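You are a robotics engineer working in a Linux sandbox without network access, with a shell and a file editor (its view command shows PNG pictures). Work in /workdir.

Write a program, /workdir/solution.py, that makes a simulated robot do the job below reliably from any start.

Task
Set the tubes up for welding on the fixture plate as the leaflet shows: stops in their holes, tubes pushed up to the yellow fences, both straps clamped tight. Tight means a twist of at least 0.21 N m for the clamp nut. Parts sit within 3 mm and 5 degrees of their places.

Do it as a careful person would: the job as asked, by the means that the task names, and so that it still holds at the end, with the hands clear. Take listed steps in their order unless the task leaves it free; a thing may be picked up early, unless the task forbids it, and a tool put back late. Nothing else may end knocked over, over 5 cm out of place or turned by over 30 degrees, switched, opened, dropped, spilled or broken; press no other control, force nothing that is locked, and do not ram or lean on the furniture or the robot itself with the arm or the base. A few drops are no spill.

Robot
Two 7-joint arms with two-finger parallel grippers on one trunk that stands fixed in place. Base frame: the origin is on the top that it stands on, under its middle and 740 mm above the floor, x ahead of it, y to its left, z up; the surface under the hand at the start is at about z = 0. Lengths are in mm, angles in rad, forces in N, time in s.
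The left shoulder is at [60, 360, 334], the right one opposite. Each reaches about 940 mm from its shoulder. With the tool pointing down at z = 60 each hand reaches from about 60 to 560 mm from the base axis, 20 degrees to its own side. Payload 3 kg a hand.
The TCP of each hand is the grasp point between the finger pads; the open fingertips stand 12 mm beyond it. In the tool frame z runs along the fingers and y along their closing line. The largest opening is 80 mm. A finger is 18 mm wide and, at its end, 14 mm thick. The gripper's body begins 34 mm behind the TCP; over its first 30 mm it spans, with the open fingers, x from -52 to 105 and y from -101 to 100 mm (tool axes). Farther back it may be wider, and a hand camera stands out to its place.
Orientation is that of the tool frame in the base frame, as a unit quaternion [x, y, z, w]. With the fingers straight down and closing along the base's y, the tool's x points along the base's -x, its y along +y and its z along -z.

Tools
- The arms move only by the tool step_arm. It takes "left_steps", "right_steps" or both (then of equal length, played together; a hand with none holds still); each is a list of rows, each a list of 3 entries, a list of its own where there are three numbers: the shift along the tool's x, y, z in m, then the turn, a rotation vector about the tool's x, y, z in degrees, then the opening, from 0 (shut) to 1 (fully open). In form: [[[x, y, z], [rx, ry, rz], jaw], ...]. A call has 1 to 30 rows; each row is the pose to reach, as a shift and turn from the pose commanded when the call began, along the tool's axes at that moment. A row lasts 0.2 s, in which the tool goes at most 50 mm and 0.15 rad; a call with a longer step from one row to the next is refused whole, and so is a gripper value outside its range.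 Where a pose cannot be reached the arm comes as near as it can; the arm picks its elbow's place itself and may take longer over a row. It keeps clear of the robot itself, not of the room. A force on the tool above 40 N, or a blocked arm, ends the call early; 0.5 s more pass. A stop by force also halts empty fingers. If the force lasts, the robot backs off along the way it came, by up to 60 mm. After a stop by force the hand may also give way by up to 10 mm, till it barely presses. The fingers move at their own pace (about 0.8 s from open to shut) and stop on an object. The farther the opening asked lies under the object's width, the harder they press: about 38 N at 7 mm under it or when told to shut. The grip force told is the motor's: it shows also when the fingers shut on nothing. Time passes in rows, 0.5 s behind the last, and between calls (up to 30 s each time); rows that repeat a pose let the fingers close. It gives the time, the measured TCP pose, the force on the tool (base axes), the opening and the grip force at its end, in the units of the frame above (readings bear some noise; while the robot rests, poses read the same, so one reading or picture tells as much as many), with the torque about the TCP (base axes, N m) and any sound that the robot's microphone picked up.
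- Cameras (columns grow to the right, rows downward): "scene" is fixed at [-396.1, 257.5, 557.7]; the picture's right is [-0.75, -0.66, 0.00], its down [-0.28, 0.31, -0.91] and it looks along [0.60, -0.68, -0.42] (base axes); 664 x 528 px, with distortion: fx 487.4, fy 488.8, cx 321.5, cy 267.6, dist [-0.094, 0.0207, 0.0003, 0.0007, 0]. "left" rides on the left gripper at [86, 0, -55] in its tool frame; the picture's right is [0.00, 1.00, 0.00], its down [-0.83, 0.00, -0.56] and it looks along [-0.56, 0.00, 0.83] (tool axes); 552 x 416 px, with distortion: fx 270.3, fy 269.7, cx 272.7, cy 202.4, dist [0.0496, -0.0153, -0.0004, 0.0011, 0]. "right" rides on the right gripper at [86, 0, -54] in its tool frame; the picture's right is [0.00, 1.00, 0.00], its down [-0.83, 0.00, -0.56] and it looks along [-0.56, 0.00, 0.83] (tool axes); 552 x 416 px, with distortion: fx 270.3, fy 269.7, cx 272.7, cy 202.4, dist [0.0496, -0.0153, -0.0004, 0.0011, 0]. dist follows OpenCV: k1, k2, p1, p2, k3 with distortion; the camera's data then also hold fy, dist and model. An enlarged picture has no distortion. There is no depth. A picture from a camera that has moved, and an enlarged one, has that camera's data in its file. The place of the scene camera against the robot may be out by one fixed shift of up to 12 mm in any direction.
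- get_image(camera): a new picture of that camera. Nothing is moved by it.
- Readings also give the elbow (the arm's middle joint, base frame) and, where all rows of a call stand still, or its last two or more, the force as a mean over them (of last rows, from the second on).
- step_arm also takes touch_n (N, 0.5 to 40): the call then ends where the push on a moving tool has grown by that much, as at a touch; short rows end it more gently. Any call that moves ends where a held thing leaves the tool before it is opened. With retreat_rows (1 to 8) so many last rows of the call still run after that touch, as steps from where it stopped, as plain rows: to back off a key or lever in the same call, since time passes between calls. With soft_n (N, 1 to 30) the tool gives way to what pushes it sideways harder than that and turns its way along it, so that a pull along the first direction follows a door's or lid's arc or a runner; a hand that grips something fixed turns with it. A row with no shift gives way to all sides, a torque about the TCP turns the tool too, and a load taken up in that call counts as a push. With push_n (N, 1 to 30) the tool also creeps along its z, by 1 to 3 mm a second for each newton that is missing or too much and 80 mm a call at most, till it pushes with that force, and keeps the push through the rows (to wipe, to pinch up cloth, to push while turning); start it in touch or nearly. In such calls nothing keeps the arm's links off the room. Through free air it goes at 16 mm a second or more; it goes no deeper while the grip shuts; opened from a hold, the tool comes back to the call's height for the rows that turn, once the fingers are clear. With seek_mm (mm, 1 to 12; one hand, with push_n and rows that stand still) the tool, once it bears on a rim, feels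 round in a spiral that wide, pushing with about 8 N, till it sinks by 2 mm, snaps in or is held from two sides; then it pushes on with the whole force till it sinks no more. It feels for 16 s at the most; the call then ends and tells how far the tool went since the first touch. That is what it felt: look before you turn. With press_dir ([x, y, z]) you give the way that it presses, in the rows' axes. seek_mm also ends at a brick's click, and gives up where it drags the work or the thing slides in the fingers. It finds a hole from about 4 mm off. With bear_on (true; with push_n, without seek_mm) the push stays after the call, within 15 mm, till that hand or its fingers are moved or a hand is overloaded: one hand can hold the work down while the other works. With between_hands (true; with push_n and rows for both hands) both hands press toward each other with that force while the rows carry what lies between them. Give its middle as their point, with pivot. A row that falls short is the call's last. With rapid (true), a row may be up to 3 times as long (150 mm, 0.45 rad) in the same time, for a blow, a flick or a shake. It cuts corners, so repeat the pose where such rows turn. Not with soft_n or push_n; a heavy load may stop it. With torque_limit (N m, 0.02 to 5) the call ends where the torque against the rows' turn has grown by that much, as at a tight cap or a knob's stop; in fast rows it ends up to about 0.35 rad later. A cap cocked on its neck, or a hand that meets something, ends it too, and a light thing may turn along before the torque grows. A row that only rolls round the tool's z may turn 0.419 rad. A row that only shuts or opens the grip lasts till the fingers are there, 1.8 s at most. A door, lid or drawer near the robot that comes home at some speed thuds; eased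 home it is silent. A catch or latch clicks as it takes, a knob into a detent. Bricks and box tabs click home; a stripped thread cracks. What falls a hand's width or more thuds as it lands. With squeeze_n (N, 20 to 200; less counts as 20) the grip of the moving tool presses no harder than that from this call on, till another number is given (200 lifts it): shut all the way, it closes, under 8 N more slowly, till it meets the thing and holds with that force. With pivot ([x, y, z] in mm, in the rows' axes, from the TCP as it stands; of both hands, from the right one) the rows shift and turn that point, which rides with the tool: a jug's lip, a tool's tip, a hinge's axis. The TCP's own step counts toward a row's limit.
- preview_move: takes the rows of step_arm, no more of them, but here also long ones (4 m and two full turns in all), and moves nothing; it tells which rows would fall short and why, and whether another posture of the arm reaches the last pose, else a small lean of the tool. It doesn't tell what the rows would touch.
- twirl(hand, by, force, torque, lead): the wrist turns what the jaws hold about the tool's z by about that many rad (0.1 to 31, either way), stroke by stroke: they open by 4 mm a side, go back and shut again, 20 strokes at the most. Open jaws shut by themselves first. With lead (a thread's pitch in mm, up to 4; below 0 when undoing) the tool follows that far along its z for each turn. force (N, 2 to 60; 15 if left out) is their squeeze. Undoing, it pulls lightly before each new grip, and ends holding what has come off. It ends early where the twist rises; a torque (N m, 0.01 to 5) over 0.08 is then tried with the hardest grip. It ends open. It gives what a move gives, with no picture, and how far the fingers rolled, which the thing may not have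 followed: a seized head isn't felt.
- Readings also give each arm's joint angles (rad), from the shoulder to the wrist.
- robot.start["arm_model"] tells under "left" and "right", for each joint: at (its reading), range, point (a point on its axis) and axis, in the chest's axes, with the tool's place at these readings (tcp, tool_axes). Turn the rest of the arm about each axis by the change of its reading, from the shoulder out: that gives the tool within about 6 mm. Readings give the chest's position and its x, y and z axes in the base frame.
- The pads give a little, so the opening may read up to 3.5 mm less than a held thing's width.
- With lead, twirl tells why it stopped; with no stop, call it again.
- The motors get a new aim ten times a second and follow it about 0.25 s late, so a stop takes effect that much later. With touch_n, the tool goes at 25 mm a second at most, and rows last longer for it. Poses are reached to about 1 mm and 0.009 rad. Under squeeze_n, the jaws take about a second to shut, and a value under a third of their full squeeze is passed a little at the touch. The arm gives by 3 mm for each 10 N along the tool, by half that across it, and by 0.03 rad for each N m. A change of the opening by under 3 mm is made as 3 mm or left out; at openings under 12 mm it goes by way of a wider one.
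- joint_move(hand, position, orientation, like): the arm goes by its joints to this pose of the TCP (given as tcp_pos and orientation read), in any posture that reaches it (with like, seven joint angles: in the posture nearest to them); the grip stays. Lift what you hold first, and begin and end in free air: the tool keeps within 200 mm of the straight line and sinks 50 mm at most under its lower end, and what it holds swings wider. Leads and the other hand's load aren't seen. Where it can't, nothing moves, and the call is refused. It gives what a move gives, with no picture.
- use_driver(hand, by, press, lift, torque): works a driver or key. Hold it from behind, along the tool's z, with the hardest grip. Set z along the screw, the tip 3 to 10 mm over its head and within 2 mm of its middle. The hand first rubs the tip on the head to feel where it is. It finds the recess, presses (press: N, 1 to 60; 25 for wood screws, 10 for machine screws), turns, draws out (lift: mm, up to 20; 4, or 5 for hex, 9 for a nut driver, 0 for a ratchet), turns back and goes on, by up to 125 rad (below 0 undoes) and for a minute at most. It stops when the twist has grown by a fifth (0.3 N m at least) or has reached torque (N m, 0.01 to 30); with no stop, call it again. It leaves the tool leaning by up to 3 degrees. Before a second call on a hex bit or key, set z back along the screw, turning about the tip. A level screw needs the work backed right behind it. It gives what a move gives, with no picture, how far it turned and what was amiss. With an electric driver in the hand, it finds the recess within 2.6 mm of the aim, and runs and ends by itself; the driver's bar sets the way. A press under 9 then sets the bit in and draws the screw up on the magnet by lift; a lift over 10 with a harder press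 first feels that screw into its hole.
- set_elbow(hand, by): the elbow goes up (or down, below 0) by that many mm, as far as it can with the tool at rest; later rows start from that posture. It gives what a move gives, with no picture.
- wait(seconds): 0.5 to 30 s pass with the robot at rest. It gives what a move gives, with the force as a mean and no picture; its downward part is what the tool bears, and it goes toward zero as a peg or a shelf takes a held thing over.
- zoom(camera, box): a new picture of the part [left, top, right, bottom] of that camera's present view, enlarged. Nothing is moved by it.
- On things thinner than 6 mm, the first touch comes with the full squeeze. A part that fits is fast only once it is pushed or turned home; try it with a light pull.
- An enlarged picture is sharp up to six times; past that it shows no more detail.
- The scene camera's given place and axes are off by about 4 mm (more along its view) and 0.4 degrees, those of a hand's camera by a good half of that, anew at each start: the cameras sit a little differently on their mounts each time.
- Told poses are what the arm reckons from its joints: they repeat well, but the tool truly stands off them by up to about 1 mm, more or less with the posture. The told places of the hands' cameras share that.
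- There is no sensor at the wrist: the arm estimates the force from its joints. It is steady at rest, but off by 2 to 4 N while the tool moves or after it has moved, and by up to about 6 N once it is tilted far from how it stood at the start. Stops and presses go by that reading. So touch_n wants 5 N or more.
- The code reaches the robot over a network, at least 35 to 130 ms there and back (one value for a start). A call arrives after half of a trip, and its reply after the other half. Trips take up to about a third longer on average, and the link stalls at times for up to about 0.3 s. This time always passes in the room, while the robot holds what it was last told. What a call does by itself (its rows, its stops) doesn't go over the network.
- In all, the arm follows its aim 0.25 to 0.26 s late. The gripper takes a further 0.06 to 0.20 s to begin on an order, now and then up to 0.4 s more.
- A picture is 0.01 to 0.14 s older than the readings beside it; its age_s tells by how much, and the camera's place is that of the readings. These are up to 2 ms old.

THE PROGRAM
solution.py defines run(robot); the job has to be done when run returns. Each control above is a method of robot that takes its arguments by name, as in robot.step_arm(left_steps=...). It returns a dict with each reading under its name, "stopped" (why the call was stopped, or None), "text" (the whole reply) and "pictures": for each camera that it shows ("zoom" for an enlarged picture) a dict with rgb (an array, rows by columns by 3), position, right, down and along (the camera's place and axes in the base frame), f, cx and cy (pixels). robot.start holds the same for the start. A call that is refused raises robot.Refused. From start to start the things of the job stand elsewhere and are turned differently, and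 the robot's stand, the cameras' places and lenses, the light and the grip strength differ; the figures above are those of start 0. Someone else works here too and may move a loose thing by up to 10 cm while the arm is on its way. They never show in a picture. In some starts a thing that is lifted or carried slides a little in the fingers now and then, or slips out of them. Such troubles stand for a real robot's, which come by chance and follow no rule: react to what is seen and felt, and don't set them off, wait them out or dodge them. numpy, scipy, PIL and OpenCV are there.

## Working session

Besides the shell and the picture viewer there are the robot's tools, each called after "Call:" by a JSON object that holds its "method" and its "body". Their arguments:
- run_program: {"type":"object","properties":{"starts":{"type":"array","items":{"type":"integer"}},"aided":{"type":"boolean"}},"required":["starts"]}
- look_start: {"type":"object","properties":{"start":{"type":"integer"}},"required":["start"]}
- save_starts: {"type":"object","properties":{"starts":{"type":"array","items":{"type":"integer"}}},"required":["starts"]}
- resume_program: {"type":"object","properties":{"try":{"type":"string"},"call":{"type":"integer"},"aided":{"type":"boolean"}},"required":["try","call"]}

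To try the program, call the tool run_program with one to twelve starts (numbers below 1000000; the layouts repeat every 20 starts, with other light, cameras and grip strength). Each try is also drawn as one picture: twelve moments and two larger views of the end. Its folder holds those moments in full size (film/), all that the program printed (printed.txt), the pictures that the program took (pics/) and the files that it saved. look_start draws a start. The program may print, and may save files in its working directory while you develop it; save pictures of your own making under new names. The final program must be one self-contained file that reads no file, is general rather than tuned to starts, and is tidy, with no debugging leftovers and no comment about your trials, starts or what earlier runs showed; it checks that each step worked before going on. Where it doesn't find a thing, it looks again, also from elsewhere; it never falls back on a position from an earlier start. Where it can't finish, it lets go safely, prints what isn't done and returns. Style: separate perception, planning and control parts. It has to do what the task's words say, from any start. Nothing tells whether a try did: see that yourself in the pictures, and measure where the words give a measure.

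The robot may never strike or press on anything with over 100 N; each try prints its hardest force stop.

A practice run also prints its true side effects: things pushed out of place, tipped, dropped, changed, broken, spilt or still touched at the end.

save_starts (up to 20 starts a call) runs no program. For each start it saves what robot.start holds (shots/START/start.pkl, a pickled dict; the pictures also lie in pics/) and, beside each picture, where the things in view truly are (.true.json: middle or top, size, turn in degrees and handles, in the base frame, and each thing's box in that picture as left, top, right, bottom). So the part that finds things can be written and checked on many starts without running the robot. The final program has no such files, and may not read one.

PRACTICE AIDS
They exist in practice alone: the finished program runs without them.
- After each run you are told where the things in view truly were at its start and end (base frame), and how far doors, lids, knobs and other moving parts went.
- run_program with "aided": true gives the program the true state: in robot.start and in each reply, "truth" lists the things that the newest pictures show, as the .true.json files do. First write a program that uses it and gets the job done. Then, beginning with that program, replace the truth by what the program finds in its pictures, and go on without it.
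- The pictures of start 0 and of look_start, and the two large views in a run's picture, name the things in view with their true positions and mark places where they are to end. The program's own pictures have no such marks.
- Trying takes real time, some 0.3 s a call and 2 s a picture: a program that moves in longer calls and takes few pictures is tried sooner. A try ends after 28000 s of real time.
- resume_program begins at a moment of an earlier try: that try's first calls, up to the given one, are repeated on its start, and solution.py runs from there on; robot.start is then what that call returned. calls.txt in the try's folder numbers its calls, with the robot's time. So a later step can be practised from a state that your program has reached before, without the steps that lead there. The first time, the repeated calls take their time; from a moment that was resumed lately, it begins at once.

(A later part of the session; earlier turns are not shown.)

Call:
{"method": "run_program", "body": {"starts": [200,201,202,203,204,205,206,207,208,209,210,211]}}

```text
start 200: the program ran to its end; ended at 1366 s after 684 calls; force stops 0; side effects: none; picture: runs/050_start200/film.png
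truly, at the start (base frame, mm): long tube middle [454.0, -92.0, 13.0], turned 9.0 degrees; long tube middle [318.0, -186.0, 13.0], turned 1.0 degrees; short tube middle [191.0, -261.0, 13.0], turned -8.0 degrees; short tube middle [404.0, -257.0, 13.0], turned -177.0 degrees; short tube middle [515.0, -806.0, 13.0], turned 179.0 degrees; round stop middle [87.0, -527.0, 17.0], turned -150.0 degrees; round stop middle [168.0, -803.0, 17.0], turned -122.0 degrees; round stop middle [37.0, -731.0, 17.0], turned -91.0 degrees; round stop middle [163.0, -556.0, 17.0], turned -136.0 degrees; round stop middle [93.0, -780.0, 17.0], turned 41.0 degrees; round stop middle [68.0, -592.0, 17.0], turned -51.0 degrees; clamp strap middle [458.0, -704.0, 6.0], turned -85.0 degrees; clamp strap middle [415.0, -752.0, 6.0], turned -92.0 degrees; clamp nut middle [491.0, -436.0, 6.0], turned -119.0 degrees; clamp nut middle [472.0, -543.0, 6.0], turned 152.0 degrees; rubber glide middle [486.0, -6.0, 6.0], turned -90.0 degrees
truly, at the end (base frame, mm): long tube middle [390.0, -465.0, 33.0], turned -90.0 degrees; long tube middle [241.0, -465.0, 33.0], turned 90.0 degrees; short tube middle [316.0, -439.0, 33.0], turned 0.0 degrees; short tube middle [316.0, -340.0, 33.0], turned -180.0 degrees; short tube middle [316.0, -589.0, 33.0], turned 0.0 degrees; round stop middle [315.0, -615.0, 26.0], turned -76.0 degrees; round stop middle [315.0, -415.0, 26.0], turned 27.0 degrees; round stop middle [215.0, -365.0, 26.0], turned 43.0 degrees; round stop middle [315.0, -565.0, 26.0], turned 75.0 degrees; round stop middle [215.0, -565.0, 26.0], turned 41.0 degrees; round stop middle [315.0, -465.0, 26.0], turned -141.0 degrees; clamp strap middle [316.0, -515.0, 51.0], turned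 90.0 degrees; clamp strap middle [315.0, -365.0, 51.0], turned 90.0 degrees; clamp nut middle [315.0, -365.0, 63.0], turned -63.0 degrees; clamp nut middle [315.0, -515.0, 63.0], turned -32.0 degrees; stop block middle [260.0, -765.0, 9.0], turned -90.0 degrees
The tubes are set up and both straps are clamped.

start 201: the program ran to its end; ended at 1637 s after 834 calls; force stops 0; side effects: none; picture: runs/050_start201/film.png
truly, at the start (base frame, mm): long tube middle [525.0, -3.0, 13.0], turned -178.0 degrees; long tube middle [365.0, -60.0, 13.0], turned 0.0 degrees; short tube middle [184.0, -111.0, 13.0], turned -179.0 degrees; short tube middle [371.0, -148.0, 13.0], turned -24.0 degrees; short tube middle [398.0, -722.0, 13.0], turned -36.0 degrees; round stop middle [381.0, -640.0, 17.0], turned 90.0 degrees; round stop middle [475.0, -364.0, 17.0], turned 6.0 degrees; round stop middle [340.0, -574.0, 12.0], turned 2.0 degrees; clamp strap middle [425.0, -601.0, 6.0], turned -89.0 degrees; clamp strap middle [502.0, -648.0, 6.0], turned -89.0 degrees; clamp nut middle [464.0, -277.0, 6.0], turned -140.0 degrees; clamp nut middle [471.0, -506.0, 6.0], turned 43.0 degrees; welding leaflet middle [632.0, -348.0, 133.0], turned -89.0 degrees; rubber glide middle [486.0, 94.0, 6.0], turned -90.0 degrees; rubber glide middle [414.0, 94.0, 6.0], turned -90.0 degrees; knurled foot middle [331.0, 94.0, 24.0], turned -90.0 degrees
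truly, at the end (base frame, mm): long tube middle [241.0, -365.0, 33.0], turned -90.0 degrees; long tube middle [390.0, -365.0, 33.0], turned -90.0 degrees; short tube middle [316.0, -340.0, 33.0], turned 180.0 degrees; short tube middle [316.0, -240.0, 33.0], turned 180.0 degrees; short tube middle [316.0, -490.0, 33.0], turned 180.0 degrees; round stop middle [215.0, -465.0, 26.0], turned 0.0 degrees; round stop middle [315.0, -315.0, 26.0], turned 147.0 degrees; round stop middle [315.0, -465.0, 26.0], turned -49.0 degrees; round stop middle [215.0, -265.0, 26.0], turned -112.0 degrees; round stop middle [315.0, -515.0, 26.0], turned -119.0 degrees; round stop middle [315.0, -365.0, 26.0], turned 73.0 degrees; clamp strap middle [315.0, -265.0, 51.0], turned -90.0 degrees; clamp strap middle [315.0, -415.0, 51.0], turned -90.0 degrees; clamp nut middle [315.0, -265.0, 63.0], turned 113.0 degrees; clamp nut middle [315.0, -415.0, 63.0], turned 26.0 degrees; stop block middle [260.0, -665.0, 9.0], turned -90.0 degrees
Looking again: the short tube is not in the fingers.
Looking again: the short tube is not in the fingers.
Looking again: the strap is not in the fingers.
Looking again: the nut is not in the fingers.
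Looking again: the nut is not in the fingers.
The tubes are set up and both straps are clamped.

start 202: the program ran to its end; ended at 1513 s after 781 calls; force stops 0; side effects: none; picture: runs/050_start202/film.png
truly, at the start (base frame, mm): long tube middle [398.0, 6.0, 13.0], turned -172.0 degrees; long tube middle [372.0, -67.0, 13.0], turned -1.0 degrees; short tube middle [381.0, -138.0, 13.0], turned 23.0 degrees; short tube middle [474.0, -362.0, 13.0], turned 75.0 degrees; short tube middle [99.0, -694.0, 13.0], turned 82.0 degrees; round stop middle [347.0, -645.0, 17.0], turned -121.0 degrees; round stop middle [421.0, -598.0, 17.0], turned -136.0 degrees; round stop middle [341.0, -706.0, 17.0], turned -163.0 degrees; round stop middle [368.0, -578.0, 17.0], turned 43.0 degrees; round stop middle [164.0, -726.0, 17.0], turned 57.0 degrees; round stop middle [131.0, -444.0, 17.0], turned 119.0 degrees; clamp strap middle [414.0, -768.0, 6.0], turned -90.0 degrees; clamp strap middle [571.0, -646.0, 6.0], turned -93.0 degrees; clamp nut middle [469.0, -586.0, 6.0], turned -179.0 degrees; clamp nut middle [487.0, -503.0, 6.0], turned -128.0 degrees; stop block middle [260.0, -665.0, 9.0], turned -90.0 degrees
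truly, at the end (base frame, mm): long tube middle [241.0, -365.0, 33.0], turned -90.0 degrees; long tube middle [390.0, -365.0, 33.0], turned -90.0 degrees; short tube middle [316.0, -240.0, 33.0], turned 0.0 degrees; short tube middle [316.0, -489.0, 33.0], turned 180.0 degrees; short tube middle [316.0, -339.0, 33.0], turned 0.0 degrees; round stop middle [215.0, -465.0, 26.0], turned 150.0 degrees; round stop middle [315.0, -465.0, 26.0], turned -141.0 degrees; round stop middle [315.0, -365.0, 26.0], turned 33.0 degrees; round stop middle [215.0, -265.0, 26.0], turned -136.0 degrees; round stop middle [315.0, -315.0, 26.0], turned -169.0 degrees; round stop middle [315.0, -515.0, 26.0], turned 29.0 degrees; clamp strap middle [315.0, -415.0, 51.0], turned -90.0 degrees; clamp strap middle [316.0, -266.0, 51.0], turned 90.0 degrees; clamp nut middle [315.0, -415.0, 63.0], turned 151.0 degrees; clamp nut middle [315.0, -265.0, 63.0], turned 142.0 degrees; stop block middle [260.0, -665.0, 9.0], turned -90.0 degrees
Looking again: the stop at (421, -598) is no longer there.
The tubes are set up and both straps are clamped.

start 203: the program ran to its end; ended at 1745 s after 888 calls; force stops 0; side effects: none; picture: runs/050_start203/film.png
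truly, at the start (base frame, mm): long tube middle [443.0, 79.0, 13.0], turned -2.0 degrees; long tube middle [472.0, -50.0, 13.0], turned -7.0 degrees; short tube middle [158.0, -92.0, 13.0], turned -14.0 degrees; short tube middle [493.0, -260.0, 13.0], turned 69.0 degrees; short tube middle [370.0, -725.0, 13.0], turned -176.0 degrees; round stop middle [143.0, -596.0, 17.0], turned -161.0 degrees; round stop middle [99.0, -710.0, 17.0], turned -94.0 degrees; round stop middle [170.0, -652.0, 17.0], turned 163.0 degrees; round stop middle [169.0, -373.0, 17.0], turned 69.0 degrees; round stop middle [450.0, -452.0, 17.0], turned 46.0 degrees; clamp strap middle [439.0, -554.0, 6.0], turned -91.0 degrees; clamp strap middle [411.0, -603.0, 6.0], turned -89.0 degrees; clamp nut middle [490.0, -681.0, 6.0], turned 6.0 degrees; clamp nut middle [506.0, -503.0, 6.0], turned 158.0 degrees; welding leaflet middle [645.0, -382.0, 133.0], turned -89.0 degrees; rubber glide middle [486.0, 144.0, 6.0], turned -90.0 degrees
truly, at the end (base frame, mm): long tube middle [240.0, -315.0, 33.0], turned 90.0 degrees; long tube middle [390.0, -315.0, 33.0], turned 90.0 degrees; short tube middle [316.0, -190.0, 33.0], turned 180.0 degrees; short tube middle [316.0, -290.0, 33.0], turned 180.0 degrees; short tube middle [316.0, -440.0, 33.0], turned 0.0 degrees; round stop middle [315.0, -415.0, 26.0], turned 3.0 degrees; round stop middle [315.0, -265.0, 26.0], turned 86.0 degrees; round stop middle [215.0, -215.0, 26.0], turned -162.0 degrees; round stop middle [215.0, -415.0, 26.0], turned 18.0 degrees; round stop middle [315.0, -315.0, 26.0], turned 45.0 degrees; round stop middle [315.0, -465.0, 26.0], turned 35.0 degrees; clamp strap middle [316.0, -365.0, 51.0], turned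 -90.0 degrees; clamp strap middle [315.0, -215.0, 51.0], turned -90.0 degrees; clamp nut middle [315.0, -365.0, 63.0], turned -22.0 degrees; clamp nut middle [315.0, -215.0, 63.0], turned -175.0 degrees; stop block middle [260.0, -615.0, 9.0], turned -90.0 degrees
Looking again: the stop at (450, -452) is no longer there.
Looking again: the stop is not in the fingers.
The tubes are set up and both straps are clamped.

start 204: the program ran to its end; ended at 1394 s after 696 calls; force stops 0; side effects: none; picture: runs/050_start204/film.png
truly, at the start (base frame, mm): long tube middle [341.0, -199.0, 13.0], turned -5.0 degrees; long tube middle [365.0, -260.0, 13.0], turned 0.0 degrees; short tube middle [297.0, -352.0, 13.0], turned 8.0 degrees; short tube middle [484.0, -421.0, 13.0], turned -94.0 degrees; short tube middle [478.0, -823.0, 13.0], turned 9.0 degrees; round stop middle [165.0, -470.0, 17.0], turned 124.0 degrees; round stop middle [442.0, -677.0, 17.0], turned -75.0 degrees; round stop middle [583.0, -907.0, 17.0], turned 21.0 degrees; round stop middle [100.0, -530.0, 17.0], turned 119.0 degrees; round stop middle [96.0, -789.0, 17.0], turned -29.0 degrees; round stop middle [418.0, -982.0, 17.0], turned 156.0 degrees; clamp strap middle [266.0, -755.0, 6.0], turned -90.0 degrees; clamp strap middle [93.0, -656.0, 6.0], turned 12.0 degrees; clamp nut middle [448.0, -323.0, 6.0], turned -10.0 degrees; clamp nut middle [490.0, -581.0, 6.0], turned 43.0 degrees; feet leaflet middle [629.0, 215.0, 133.0], turned -90.0 degrees
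truly, at the end (base frame, mm): long tube middle [241.0, -565.0, 33.0], turned -90.0 degrees; long tube middle [390.0, -566.0, 33.0], turned 90.0 degrees; short tube middle [315.0, -440.0, 33.0], turned 180.0 degrees; short tube middle [316.0, -690.0, 33.0], turned 180.0 degrees; short tube middle [315.0, -539.0, 33.0], turned -179.0 degrees; round stop middle [315.0, -565.0, 26.0], turned 20.0 degrees; round stop middle [215.0, -665.0, 26.0], turned -30.0 degrees; round stop middle [315.0, -665.0, 26.0], turned 127.0 degrees; round stop middle [315.0, -515.0, 26.0], turned -1.0 degrees; round stop middle [215.0, -465.0, 26.0], turned 106.0 degrees; round stop middle [315.0, -715.0, 26.0], turned -83.0 degrees; clamp strap middle [315.0, -615.0, 51.0], turned -89.0 degrees; clamp strap middle [316.0, -465.0, 51.0], turned 90.0 degrees; clamp nut middle [315.0, -465.0, 63.0], turned -167.0 degrees; clamp nut middle [315.0, -615.0, 63.0], turned -17.0 degrees; stop block middle [260.0, -865.0, 9.0], turned -90.0 degrees
Looking again: the long tube at (341, -198) is no longer there.
The tubes are set up and both straps are clamped.

start 205: the program ran to its end; ended at 1702 s after 836 calls; force stops 1, the hardest at 40 N; side effects: none; picture: runs/050_start205/film.png
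truly, at the start (base frame, mm): long tube middle [383.0, 13.0, 13.0], turned -10.0 degrees; long tube middle [358.0, -63.0, 13.0], turned -1.0 degrees; short tube middle [238.0, -151.0, 13.0], turned -134.0 degrees; short tube middle [475.0, -175.0, 13.0], turned 97.0 degrees; short tube middle [485.0, -751.0, 13.0], turned -12.0 degrees; round stop middle [419.0, -557.0, 17.0], turned 118.0 degrees; round stop middle [388.0, -687.0, 17.0], turned -84.0 degrees; round stop middle [364.0, -755.0, 17.0], turned -86.0 degrees; round stop middle [502.0, -364.0, 17.0], turned 5.0 degrees; clamp strap middle [423.0, -602.0, 6.0], turned -91.0 degrees; clamp strap middle [417.0, -647.0, 6.0], turned -90.0 degrees; clamp nut middle [479.0, -534.0, 6.0], turned 158.0 degrees; clamp nut middle [488.0, -287.0, 6.0], turned 33.0 degrees; rubber glide middle [486.0, 94.0, 6.0], turned -90.0 degrees; welding leaflet middle [639.0, -357.0, 133.0], turned -92.0 degrees; rubber glide middle [414.0, 94.0, 6.0], turned -90.0 degrees
truly, at the end (base frame, mm): long tube middle [241.0, -365.0, 33.0], turned 90.0 degrees; long tube middle [390.0, -366.0, 33.0], turned -90.0 degrees; short tube middle [316.0, -340.0, 33.0], turned 180.0 degrees; short tube middle [316.0, -240.0, 33.0], turned 0.0 degrees; short tube middle [316.0, -490.0, 33.0], turned -180.0 degrees; round stop middle [215.0, -265.0, 26.0], turned -107.0 degrees; round stop middle [315.0, -365.0, 26.0], turned -99.0 degrees; round stop middle [315.0, -515.0, 26.0], turned 50.0 degrees; round stop middle [215.0, -465.0, 26.0], turned -148.0 degrees; round stop middle [315.0, -315.0, 26.0], turned 35.0 degrees; round stop middle [315.0, -465.0, 26.0], turned 136.0 degrees; clamp strap middle [315.0, -415.0, 51.0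], turned -90.0 degrees; clamp strap middle [314.0, -264.0, 51.0], turned -90.0 degrees; clamp nut middle [315.0, -415.0, 63.0], turned 152.0 degrees; clamp nut middle [315.0, -265.0, 63.0], turned -55.0 degrees; stop block middle [260.0, -665.0, 9.0], turned -90.0 degrees
Looking again: the short tube at (501, -672) is no longer there.
The tubes are set up and both straps are clamped.

start 206: the program ran to its end; ended at 1303 s after 661 calls; force stops 0; side effects: none; picture: runs/050_start206/film.png
truly, at the start (base frame, mm): long tube middle [308.0, -92.0, 13.0], turned -5.0 degrees; long tube middle [277.0, -167.0, 13.0], turned -176.0 degrees; short tube middle [343.0, -259.0, 13.0], turned 145.0 degrees; short tube middle [477.0, -391.0, 13.0], turned 56.0 degrees; short tube middle [110.0, -775.0, 13.0], turned 142.0 degrees; round stop middle [560.0, -742.0, 17.0], turned 32.0 degrees; round stop middle [335.0, -711.0, 17.0], turned 22.0 degrees; round stop middle [221.0, -881.0, 17.0], turned -41.0 degrees; round stop middle [499.0, -692.0, 17.0], turned -125.0 degrees; round stop middle [398.0, -711.0, 17.0], turned -71.0 degrees; round stop middle [151.0, -484.0, 17.0], turned -16.0 degrees; clamp strap middle [445.0, -634.0, 6.0], turned -1.0 degrees; clamp strap middle [438.0, -824.0, 6.0], turned -71.0 degrees; clamp nut middle [495.0, -494.0, 6.0], turned 4.0 degrees; clamp nut middle [508.0, -628.0, 6.0], turned 115.0 degrees; welding leaflet middle [639.0, -460.0, 133.0], turned -90.0 degrees
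truly, at the end (base frame, mm): long tube middle [390.0, -465.0, 33.0], turned -90.0 degrees; long tube middle [241.0, -465.0, 33.0], turned 90.0 degrees; short tube middle [316.0, -439.0, 33.0], turned 0.0 degrees; short tube middle [316.0, -590.0, 33.0], turned -180.0 degrees; short tube middle [316.0, -340.0, 33.0], turned 0.0 degrees; round stop middle [315.0, -565.0, 26.0], turned -43.0 degrees; round stop middle [215.0, -565.0, 26.0], turned 23.0 degrees; round stop middle [315.0, -615.0, 26.0], turned 79.0 degrees; round stop middle [315.0, -465.0, 26.0], turned 40.0 degrees; round stop middle [315.0, -415.0, 26.0], turned -45.0 degrees; round stop middle [215.0, -365.0, 26.0], turned -46.0 degrees; clamp strap middle [316.0, -365.0, 51.0], turned 90.0 degrees; clamp strap middle [314.0, -515.0, 51.0], turned 90.0 degrees; clamp nut middle [315.0, -365.0, 63.0], turned -136.0 degrees; clamp nut middle [315.0, -515.0, 63.0], turned 65.0 degrees; stop block middle [260.0, -765.0, 9.0], turned -90.0 degrees
Looking again: the strap at (445, -634) is no longer there.
The tubes are set up and both straps are clamped.

start 207: the program ran to its end; ended at 1482 s after 736 calls; force stops 0; side effects: none; picture: runs/050_start207/film.png
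truly, at the start (base frame, mm): long tube middle [503.0, -107.0, 13.0], turned 5.0 degrees; long tube middle [512.0, -182.0, 13.0], turned -2.0 degrees; short tube middle [207.0, -166.0, 13.0], turned 67.0 degrees; short tube middle [331.0, -258.0, 13.0], turned 3.0 degrees; short tube middle [405.0, -820.0, 13.0], turned 0.0 degrees; round stop middle [173.0, -469.0, 17.0], turned -62.0 degrees; round stop middle [145.0, -665.0, 17.0], turned -79.0 degrees; round stop middle [398.0, -868.0, 17.0], turned -49.0 degrees; round stop middle [127.0, -572.0, 17.0], turned -104.0 degrees; round stop middle [349.0, -754.0, 17.0], turned -69.0 degrees; round stop middle [67.0, -673.0, 17.0], turned -101.0 degrees; clamp strap middle [418.0, -665.0, 6.0], turned -86.0 degrees; clamp strap middle [520.0, -758.0, 6.0], turned -85.0 degrees; clamp nut middle [475.0, -535.0, 6.0], turned -29.0 degrees; clamp nut middle [479.0, -461.0, 6.0], turned 23.0 degrees; stop block middle [260.0, -765.0, 9.0], turned -90.0 degrees
truly, at the end (base frame, mm): long tube middle [241.0, -465.0, 33.0], turned -90.0 degrees; long tube middle [390.0, -465.0, 33.0], turned 90.0 degrees; short tube middle [316.0, -340.0, 33.0], turned 0.0 degrees; short tube middle [316.0, -440.0, 33.0], turned 0.0 degrees; short tube middle [316.0, -590.0, 33.0], turned 180.0 degrees; round stop middle [315.0, -565.0, 26.0], turned -2.0 degrees; round stop middle [315.0, -415.0, 26.0], turned -64.0 degrees; round stop middle [315.0, -615.0, 26.0], turned 86.0 degrees; round stop middle [315.0, -465.0, 26.0], turned -44.0 degrees; round stop middle [215.0, -565.0, 26.0], turned -84.0 degrees; round stop middle [215.0, -365.0, 26.0], turned 3.0 degrees; clamp strap middle [315.0, -515.0, 51.0], turned 90.0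 degrees; clamp strap middle [315.0, -365.0, 51.0], turned -90.0 degrees; clamp nut middle [315.0, -515.0, 63.0], turned -93.0 degrees; clamp nut middle [315.0, -365.0, 63.0], turned 83.0 degrees; stop block middle [260.0, -765.0, 9.0], turned -90.0 degrees
The tubes are set up and both straps are clamped.

start 208: the program ran to its end; ended at 1432 s after 728 calls; force stops 0; side effects: none; picture: runs/050_start208/film.png
truly, at the start (base frame, mm): long tube middle [274.0, -77.0, 13.0], turned -4.0 degrees; long tube middle [424.0, -150.0, 13.0], turned -1.0 degrees; short tube middle [203.0, -201.0, 13.0], turned -8.0 degrees; short tube middle [476.0, -257.0, 13.0], turned -90.0 degrees; short tube middle [517.0, -815.0, 13.0], turned 176.0 degrees; round stop middle [468.0, -653.0, 17.0], turned 28.0 degrees; round stop middle [125.0, -576.0, 17.0], turned -82.0 degrees; round stop middle [112.0, -798.0, 17.0], turned -98.0 degrees; round stop middle [96.0, -621.0, 17.0], turned -3.0 degrees; round stop middle [159.0, -690.0, 17.0], turned 73.0 degrees; clamp strap middle [472.0, -713.0, 6.0], turned -87.0 degrees; clamp strap middle [412.0, -763.0, 6.0], turned -92.0 degrees; clamp nut middle [310.0, -255.0, 6.0], turned -17.0 degrees; clamp nut middle [450.0, -563.0, 6.0], turned -80.0 degrees; rubber glide middle [486.0, -6.0, 6.0], turned -90.0 degrees; rubber glide middle [486.0, 66.0, 6.0], turned -90.0 degrees
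truly, at the end (base frame, mm): long tube middle [241.0, -465.0, 33.0], turned -90.0 degrees; long tube middle [390.0, -465.0, 33.0], turned 90.0 degrees; short tube middle [316.0, -341.0, 33.0], turned 0.0 degrees; short tube middle [316.0, -440.0, 33.0], turned -180.0 degrees; short tube middle [316.0, -590.0, 33.0], turned 0.0 degrees; round stop middle [315.0, -615.0, 26.0], turned -48.0 degrees; round stop middle [315.0, -465.0, 26.0], turned 43.0 degrees; round stop middle [315.0, -565.0, 26.0], turned 98.0 degrees; round stop middle [215.0, -565.0, 26.0], turned 23.0 degrees; round stop middle [315.0, -415.0, 26.0], turned 28.0 degrees; round stop middle [215.0, -365.0, 26.0], turned -152.0 degrees; clamp strap middle [316.0, -515.0, 51.0], turned 90.0 degrees; clamp strap middle [316.0, -365.0, 51.0], turned -90.0 degrees; clamp nut middle [315.0, -515.0, 63.0], turned -117.0 degrees; clamp nut middle [315.0, -365.0, 63.0], turned 155.0 degrees; stop block middle [260.0, -765.0, 9.0], turned -90.0 degrees
Looking again: the fingers met something beside the long tube at (369, -476).
The tubes are set up and both straps are clamped.

start 209: the program ran to its end; ended at 1395 s after 711 calls; force stops 0; side effects: none; picture: runs/050_start209/film.png
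truly, at the start (base frame, mm): long tube middle [557.0, -107.0, 13.0], turned 180.0 degrees; long tube middle [370.0, -154.0, 13.0], turned -1.0 degrees; short tube middle [247.0, -250.0, 13.0], turned -36.0 degrees; short tube middle [468.0, -286.0, 13.0], turned 89.0 degrees; short tube middle [68.0, -589.0, 13.0], turned -111.0 degrees; round stop middle [165.0, -483.0, 17.0], turned 49.0 degrees; round stop middle [81.0, -729.0, 17.0], turned 127.0 degrees; round stop middle [23.0, -763.0, 17.0], turned -98.0 degrees; round stop middle [106.0, -461.0, 17.0], turned -175.0 degrees; round stop middle [448.0, -754.0, 17.0], turned -128.0 degrees; round stop middle [206.0, -658.0, 17.0], turned 21.0 degrees; clamp strap middle [558.0, -759.0, 6.0], turned -46.0 degrees; clamp strap middle [439.0, -654.0, 6.0], turned -88.0 degrees; clamp nut middle [363.0, -771.0, 6.0], turned -110.0 degrees; clamp nut middle [497.0, -608.0, 6.0], turned 85.0 degrees; rubber glide middle [486.0, -6.0, 6.0], turned -90.0 degrees
truly, at the end (base frame, mm): long tube middle [241.0, -465.0, 33.0], turned -90.0 degrees; long tube middle [390.0, -465.0, 33.0], turned 90.0 degrees; short tube middle [316.0, -591.0, 33.0], turned 0.0 degrees; short tube middle [316.0, -340.0, 33.0], turned 180.0 degrees; short tube middle [316.0, -440.0, 33.0], turned 0.0 degrees; round stop middle [315.0, -465.0, 26.0], turned -56.0 degrees; round stop middle [215.0, -365.0, 26.0], turned -98.0 degrees; round stop middle [315.0, -565.0, 26.0], turned -53.0 degrees; round stop middle [315.0, -615.0, 26.0], turned 125.0 degrees; round stop middle [215.0, -565.0, 26.0], turned -128.0 degrees; round stop middle [315.0, -415.0, 26.0], turned -39.0 degrees; clamp strap middle [315.0, -366.0, 51.0], turned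 90.0 degrees; clamp strap middle [316.0, -515.0, 51.0], turned -90.0 degrees; clamp nut middle [315.0, -515.0, 63.0], turned 165.0 degrees; clamp nut middle [315.0, -365.0, 63.0], turned 180.0 degrees; stop block middle [260.0, -765.0, 9.0], turned -90.0 degrees
Looking again: the stop is not in the fingers.
Looking again: the nut is not in the fingers.
The tubes are set up and both straps are clamped.

start 210: the program ran to its end; ended at 1727 s after 914 calls; force stops 1, the hardest at 40 N; side effects: none; picture: runs/050_start210/film.png
truly, at the start (base frame, mm): long tube middle [429.0, 5.0, 13.0], turned -7.0 degrees; long tube middle [340.0, -56.0, 13.0], turned 1.0 degrees; short tube middle [287.0, -143.0, 13.0], turned 154.0 degrees; short tube middle [508.0, -124.0, 13.0], turned -4.0 degrees; short tube middle [472.0, -710.0, 13.0], turned -11.0 degrees; round stop middle [354.0, -557.0, 17.0], turned 23.0 degrees; round stop middle [492.0, -502.0, 17.0], turned -165.0 degrees; round stop middle [340.0, -699.0, 17.0], turned 93.0 degrees; clamp strap middle [433.0, -609.0, 6.0], turned -85.0 degrees; clamp strap middle [425.0, -656.0, 6.0], turned -90.0 degrees; clamp nut middle [486.0, -444.0, 6.0], turned 96.0 degrees; clamp nut middle [462.0, -245.0, 6.0], turned -161.0 degrees; rubber glide middle [486.0, 94.0, 6.0], turned -90.0 degrees; rubber glide middle [414.0, 94.0, 6.0], turned -90.0 degrees; knurled foot middle [331.0, 94.0, 24.0], turned -90.0 degrees; rubber glide middle [486.0, 166.0, 6.0], turned -90.0 degrees
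truly, at the end (base frame, mm): long tube middle [241.0, -365.0, 33.0], turned 90.0 degrees; long tube middle [390.0, -365.0, 33.0], turned 90.0 degrees; short tube middle [316.0, -340.0, 33.0], turned 0.0 degrees; short tube middle [316.0, -240.0, 33.0], turned 0.0 degrees; short tube middle [316.0, -490.0, 33.0], turned -180.0 degrees; round stop middle [315.0, -465.0, 26.0], turned 143.0 degrees; round stop middle [215.0, -265.0, 26.0], turned 74.0 degrees; round stop middle [315.0, -515.0, 26.0], turned 45.0 degrees; round stop middle [315.0, -365.0, 26.0], turned -124.0 degrees; round stop middle [315.0, -315.0, 26.0], turned -108.0 degrees; round stop middle [215.0, -465.0, 26.0], turned -27.0 degrees; clamp strap middle [315.0, -415.0, 51.0], turned -90.0 degrees; clamp strap middle [316.0, -265.0, 51.0], turned 90.0 degrees; clamp nut middle [315.0, -415.0, 63.0], turned 112.0 degrees; clamp nut middle [315.0, -265.0, 63.0], turned 134.0 degrees; stop block middle [260.0, -665.0, 9.0], turned -90.0 degrees
Looking again: the stop at (354, -556) is no longer there.
Looking again: the arm met something on its way (stopped (right hand): the force on the tool passed its limit at 40 N (the reading
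Looking again: the fingers met something beside the long tube at (369, -372).
The tubes are set up and both straps are clamped.

start 211: the program ran to its end; ended at 1490 s after 746 calls; force stops 1, the hardest at 40 N; side effects: none; picture: runs/050_start211/film.png
truly, at the start (base frame, mm): long tube middle [419.0, -76.0, 13.0], turned -1.0 degrees; long tube middle [323.0, -143.0, 13.0], turned 7.0 degrees; short tube middle [230.0, -246.0, 13.0], turned -158.0 degrees; short tube middle [455.0, -244.0, 13.0], turned -10.0 degrees; short tube middle [428.0, -836.0, 13.0], turned 155.0 degrees; round stop middle [44.0, -823.0, 17.0], turned 82.0 degrees; round stop middle [465.0, -484.0, 17.0], turned -138.0 degrees; round stop middle [518.0, -543.0, 17.0], turned 116.0 degrees; round stop middle [502.0, -615.0, 17.0], turned -118.0 degrees; clamp strap middle [81.0, -654.0, 6.0], turned -10.0 degrees; clamp strap middle [425.0, -756.0, 6.0], turned -90.0 degrees; clamp nut middle [478.0, -329.0, 6.0], turned -18.0 degrees; clamp nut middle [548.0, -716.0, 6.0], turned 30.0 degrees; rubber glide middle [486.0, -6.0, 6.0], turned -90.0 degrees; rubber glide middle [414.0, -6.0, 6.0], turned -90.0 degrees; rubber glide middle [486.0, 66.0, 6.0], turned -90.0 degrees
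truly, at the end (base frame, mm): long tube middle [241.0, -465.0, 33.0], turned -90.0 degrees; long tube middle [390.0, -465.0, 33.0], turned 90.0 degrees; short tube middle [316.0, -441.0, 33.0], turned -180.0 degrees; short tube middle [316.0, -340.0, 33.0], turned 0.0 degrees; short tube middle [316.0, -590.0, 33.0], turned 0.0 degrees; round stop middle [315.0, -465.0, 26.0], turned 34.0 degrees; round stop middle [315.0, -615.0, 26.0], turned -30.0 degrees; round stop middle [315.0, -565.0, 26.0], turned -128.0 degrees; round stop middle [215.0, -365.0, 26.0], turned -2.0 degrees; round stop middle [215.0, -565.0, 26.0], turned 116.0 degrees; round stop middle [315.0, -415.0, 26.0], turned -103.0 degrees; clamp strap middle [315.0, -515.0, 51.0], turned 90.0 degrees; clamp strap middle [315.0, -365.0, 51.0], turned -90.0 degrees; clamp nut middle [315.0, -365.0, 63.0], turned -156.0 degrees; clamp nut middle [315.0, -515.0, 63.0], turned -52.0 degrees; stop block middle [260.0, -765.0, 9.0], turned -90.0 degrees
Looking again: the stop at (44, -824) is no longer there.
Looking again: the short tube at (449, -791) is no longer there.
The tubes are set up and both straps are clamped.
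```

```bash
cd /workdir; grep -n -B12 -A6 "arm met something" runs/050_start210/log.txt | cut -c1-240; for s in 208 210; do echo; grep -B12 -A8 "fingers met something" runs/050_start$s/log.txt | cut -c1-220; done; grep -B3 "passed its" runs/050_start205/log.txt runs/050_start211/log.txt | cut -c1-220
```

```text
10- 100 == put_in stop [-150.  -200.    11.5] ck2
11- 100 pick the stop at (354, -556) cost 0.6 0.1 0.3 (354,-555,28.8 y89 p15) -> (215,-466,37.3 y-89 p15) open 40.0 40.0
12- 108   settle v15 stop m 0.43 s 1.00 d [-0.19 -0.51 -0.  ] at [ 354.12 -556.49   22.92] e 0.60
13- 108 PRINT Looking again: the stop at (354, -556) is no longer there.
14- 130   review v21 True 
15- 130 stock v21 13s [5, 2, 3, 2, 2] plate [ 364.61 -264.49   19.92] clutter []
16- 130 == put_in stop [-150.  -200.    11.5] ck3
17- 130 pick the stop at (339, -699) cost 0.6 0.2 0.3 (340,-698,28.8 y30 p15) -> (215,-466,37.3 y-89 p15) open 40.0 40.0
18- 153   settle v22 stop m 0.89 s 1.00 d [ 0.48 -0.22 -0.  ] at [ 339.76 -699.     22.92] e 0.60
19- 159   descend gap 0.4 off [-0.49 -0.33] cmd [-0.71 -0.17 -0.26] deg 0.37 F [ 0.4 -1.1  0.7] 
20- 162   picked w 22.7 F [-0.2  0.7 -1.1]
21- 165   swing False [-1.09 -0.19  0.26  2.67 -2.74  0.51 -2.97] [-0.68  0.12 -0.17  2.6  -0.14  0.43 -2.12] stopped (right hand): the force on the tool passed its limit at 40 N (the readings are from after the stop); the commanded pose is
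22: 168 PRINT Looking again: the arm met something on its way (stopped (right hand): the force on the tool passed its limit at 40 N (the readings are from after the stop); the commanded pose is now the measured one).
23- 176   held v23 m 0.93 s 0.55 d [-0.11  0.18 -0.17] deg [-0.   -0.04 -0.  ] e 0.60
24- 176   shift [0. 0.]
25- 181   descend gap 0.1 off [ 0.44 -0.42] cmd [ 0.06 -0.58 -0.07] deg 0.11 F [ 0.2 -1.7  1.9] 
26- 207   review v29 True 
27- 207 stock v29 11s [5, 2, 3, 2, 2] plate [ 364.61 -264.49   19.92] clutter []
28- 207 == put_in stop [-150.  -200.    11.5] ck4

 248   descend gap -0.4 off [ 0.04 -0.02] cmd [-0.14 -0.08 -0.28] deg 0.11 F [0.4 0.6 1.5] 
 250   picked w 25.4 F [ 0.   0.6 -3.1]
 256   held v26 m 0.97 s 0.35 d [ 0.   -0.78 -0.49] deg [-0.11 -0.09 -0.08] e 0.60
 256   shift [ 0.21 -0.14]
 262   descend gap 0.7 off [ 0.16 -0.72] cmd [ 0.26 -0.18 -0.25] deg 0.07 F [ 0.   1.2 -0.3] 
 270   settle v27 long tube m 0.93 s 1.00 d [-0.22 -2.58  0.  ] at [ 369.53 -476.8    32.5 ] e 1.00
 270   shift [ 0.05 -0.43]
 270   inspect v27 long tube [-20.91 -12.     0.  ] deg -0.28
 270 shove {} 0.0 the long tube at (369, -476) [ 0.05 12.1  -0.  ] (369,-632,39.0 y89 p0) cost 0.1
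 278   play False [ 368.75 -631.69   57.77] want [ 368.84 -631.87   43.  ] F [-0.6  1.5  4.4] in row 12 : changed by as much as was asked
 279   play False [ 368.75 -631.59   57.77] want [ 368.84 -631.87   43.  ] F [0.  0.4 0.5] in row 3 : changed by as much as was asked
 279   descend gap 18.8 off [-0.09  0.28] cmd [-0.09  0.28 18.77] deg 0.01 F [0.  0.4 0.5] in row 3 : changed by as much as was asked
 279 PRINT Looking again: the fingers met something beside the long tube at (369, -476).
 310   review v33 True lo(-42.2,-42.5,0.3)
 310 stock v33 12s [0, 1, 3, 2, 2] plate [ 364.79 -364.88   20.  ] clutter []
 329   settle v34 long tube m 0.92 s 1.00 d [0.71 0.08 0.  ] at [ 348.88 -506.84   32.5 ] e 1.00
 329   shift [0.05 0.37]
 329   inspect v34 long tube [-41.59 -42.83   0.  ] deg 0.25
 329 shove {} 0.0 the long tube at (349, -507) [-0.22 42.64  0.  ] (350,-663,39.0 y90 p0) cost 0.2
 341   descend gap -0.6 off [0.22 0.68] cmd [ 0.08  0.42 -0.24] deg 0.14 F [-0.3  0.8  1.2] 
 344   play True [ 349.31 -611.35   39.03] want [ 349.35 -609.87   39.  ] F [-0.6 -6.3 -1.2] 

 425   descend gap -0.4 off [ 0.32 -0.03] cmd [ 0.37  0.24 -0.34] deg 0.44 F [ 1.9  0.  -0.3] 
 428   picked w 25.4 F [-1.6 -1.  -3.7]
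 439   held v43 m 1.00 s 0.31 d [-0.    0.23 -1.22] deg [0.03 0.11 0.15] e 0.60
 439   shift [-0.03 -0.58]
 444   descend gap 1.3 off [-0.31 -0.3 ] cmd [-0.09 -0.5  -0.02] deg 0.39 F [ 1.  -0.5  2. ] 
 454   settle v44 long tube m 1.00 s 1.00 d [-0.39  1.28  0.  ] at [ 368.57 -372.55   32.42] e 1.00
 454   shift [-0.09 -0.06]
 454   inspect v44 long tube [-21.64  -8.51   0.  ] deg 0.30
 454 shove {} 0.0 the long tube at (369, -372) [-0.06  8.39 -0.  ] (370,-533,38.9 y0 p0) cost 0.4
 464   play False [ 369.43 -532.93   57.67] want [ 369.77 -532.98   42.92] F [0.8 0.1 1.8] in row 12 : changed by as much as was asked
 465   play False [ 369.43 -532.83   57.97] want [ 369.77 -532.98   42.92] F [ 1.5 -0.1  1.7] in row 3 : changed by as much as was asked
 465   descend gap 19.1 off [-0.34  0.15] cmd [-0.34  0.15 19.05] deg 0.12 F [ 1.5 -0.1  1.7] in row 3 : changed by as much as was asked
 465 PRINT Looking again: the fingers met something beside the long tube at (369, -372).
 498   review v50 False 
 498 stock v50 14s [0, 2, 3, 2, 2] plate [ 364.61 -264.49   19.92] clutter []
 498 == put_in long tube [ 25.5 -99.5  12.5] ck10
 498 pick the long tube at (360, -422) cost 0.4 0.9 2.4 (361,-434,39.9 y90 p0) -> (369,-361,39.9 y-89 p0) open 41.0 31.0
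 528   settle v51 long tube m 0.74 s 0.82 d [ 0.48  1.07 -0.  ] at [ 360.95 -421.27   32.42] e 1.00
 533   descend gap 0.5 off [ 0.45 -0.28] cmd [ 0.65 -0.13  0.4 ] deg 0.28 F [ 0.  -0.6  0.9] 
 536   picked w 25.4 F [ 1.6 -0.9 -4.7]
 542   held v52 m 1.00 s 0.31 d [ 0.   -0.   -0.76] deg [-0.    0.11 -0.24] e 0.60
runs/050_start205/log.txt- 573 drag the short tube at (484, -750) [16.29 78.32  0.  ] (483,-758,39.8 y-101 p-22) cost 2.8
runs/050_start205/log.txt- 582   settle v44 short tube m 0.96 s 1.00 d [0.96 0.36 0.  ] at [ 485.28 -750.02   12.76] e 1.00
runs/050_start205/log.txt- 588   descend gap 0.6 off [-0.01 -0.29] cmd [ 0.22  0.09 -0.12] deg 0.15 F [ 0.1 -1.9  2.8] 
runs/050_start205/log.txt: 594   play False [ 496.8  -694.5    40.66] want [ 499.66 -679.32   34.88] F [-0.1 -2.   1.6] in row 19 : passed its limit at 40 N (the readings are from after the stop)
runs/050_start205/log.txt: 594   drawn [ -2.86 -15.18   0.28] F [-0.1 -2.   1.6] in row 19 : passed its limit at 40 N (the readings are from after the stop)
--
runs/050_start211/log.txt- 575 drag the short tube at (428, -836) [21.16 45.3   0.  ] (410,-840,39.1 y-115 p-15) cost 2.8
runs/050_start211/log.txt- 585   settle v52 short tube m 0.98 s 1.00 d [ 0.05 -0.24  0.  ] at [ 428.34 -836.1    12.69] e 1.00
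runs/050_start211/log.txt- 590   descend gap 0.9 off [0.16 0.3 ] cmd [ 0.14  0.49 -0.58] deg 0.54 F [-0.1 -0.5  3.7] 
runs/050_start211/log.txt: 591   play False [ 410.23 -839.83   39.99] want [ 409.87 -840.34   34.49] F [ 1.6 -0.1  0.7] in row 3 : passed its limit at 40 N (the readings are from after the stop)
runs/050_start211/log.txt: 591   drawn [-20.59 -44.89  -0.  ] F [ 1.6 -0.1  0.7] in row 3 : passed its limit at 40 N (the readings are from after the stop)
```

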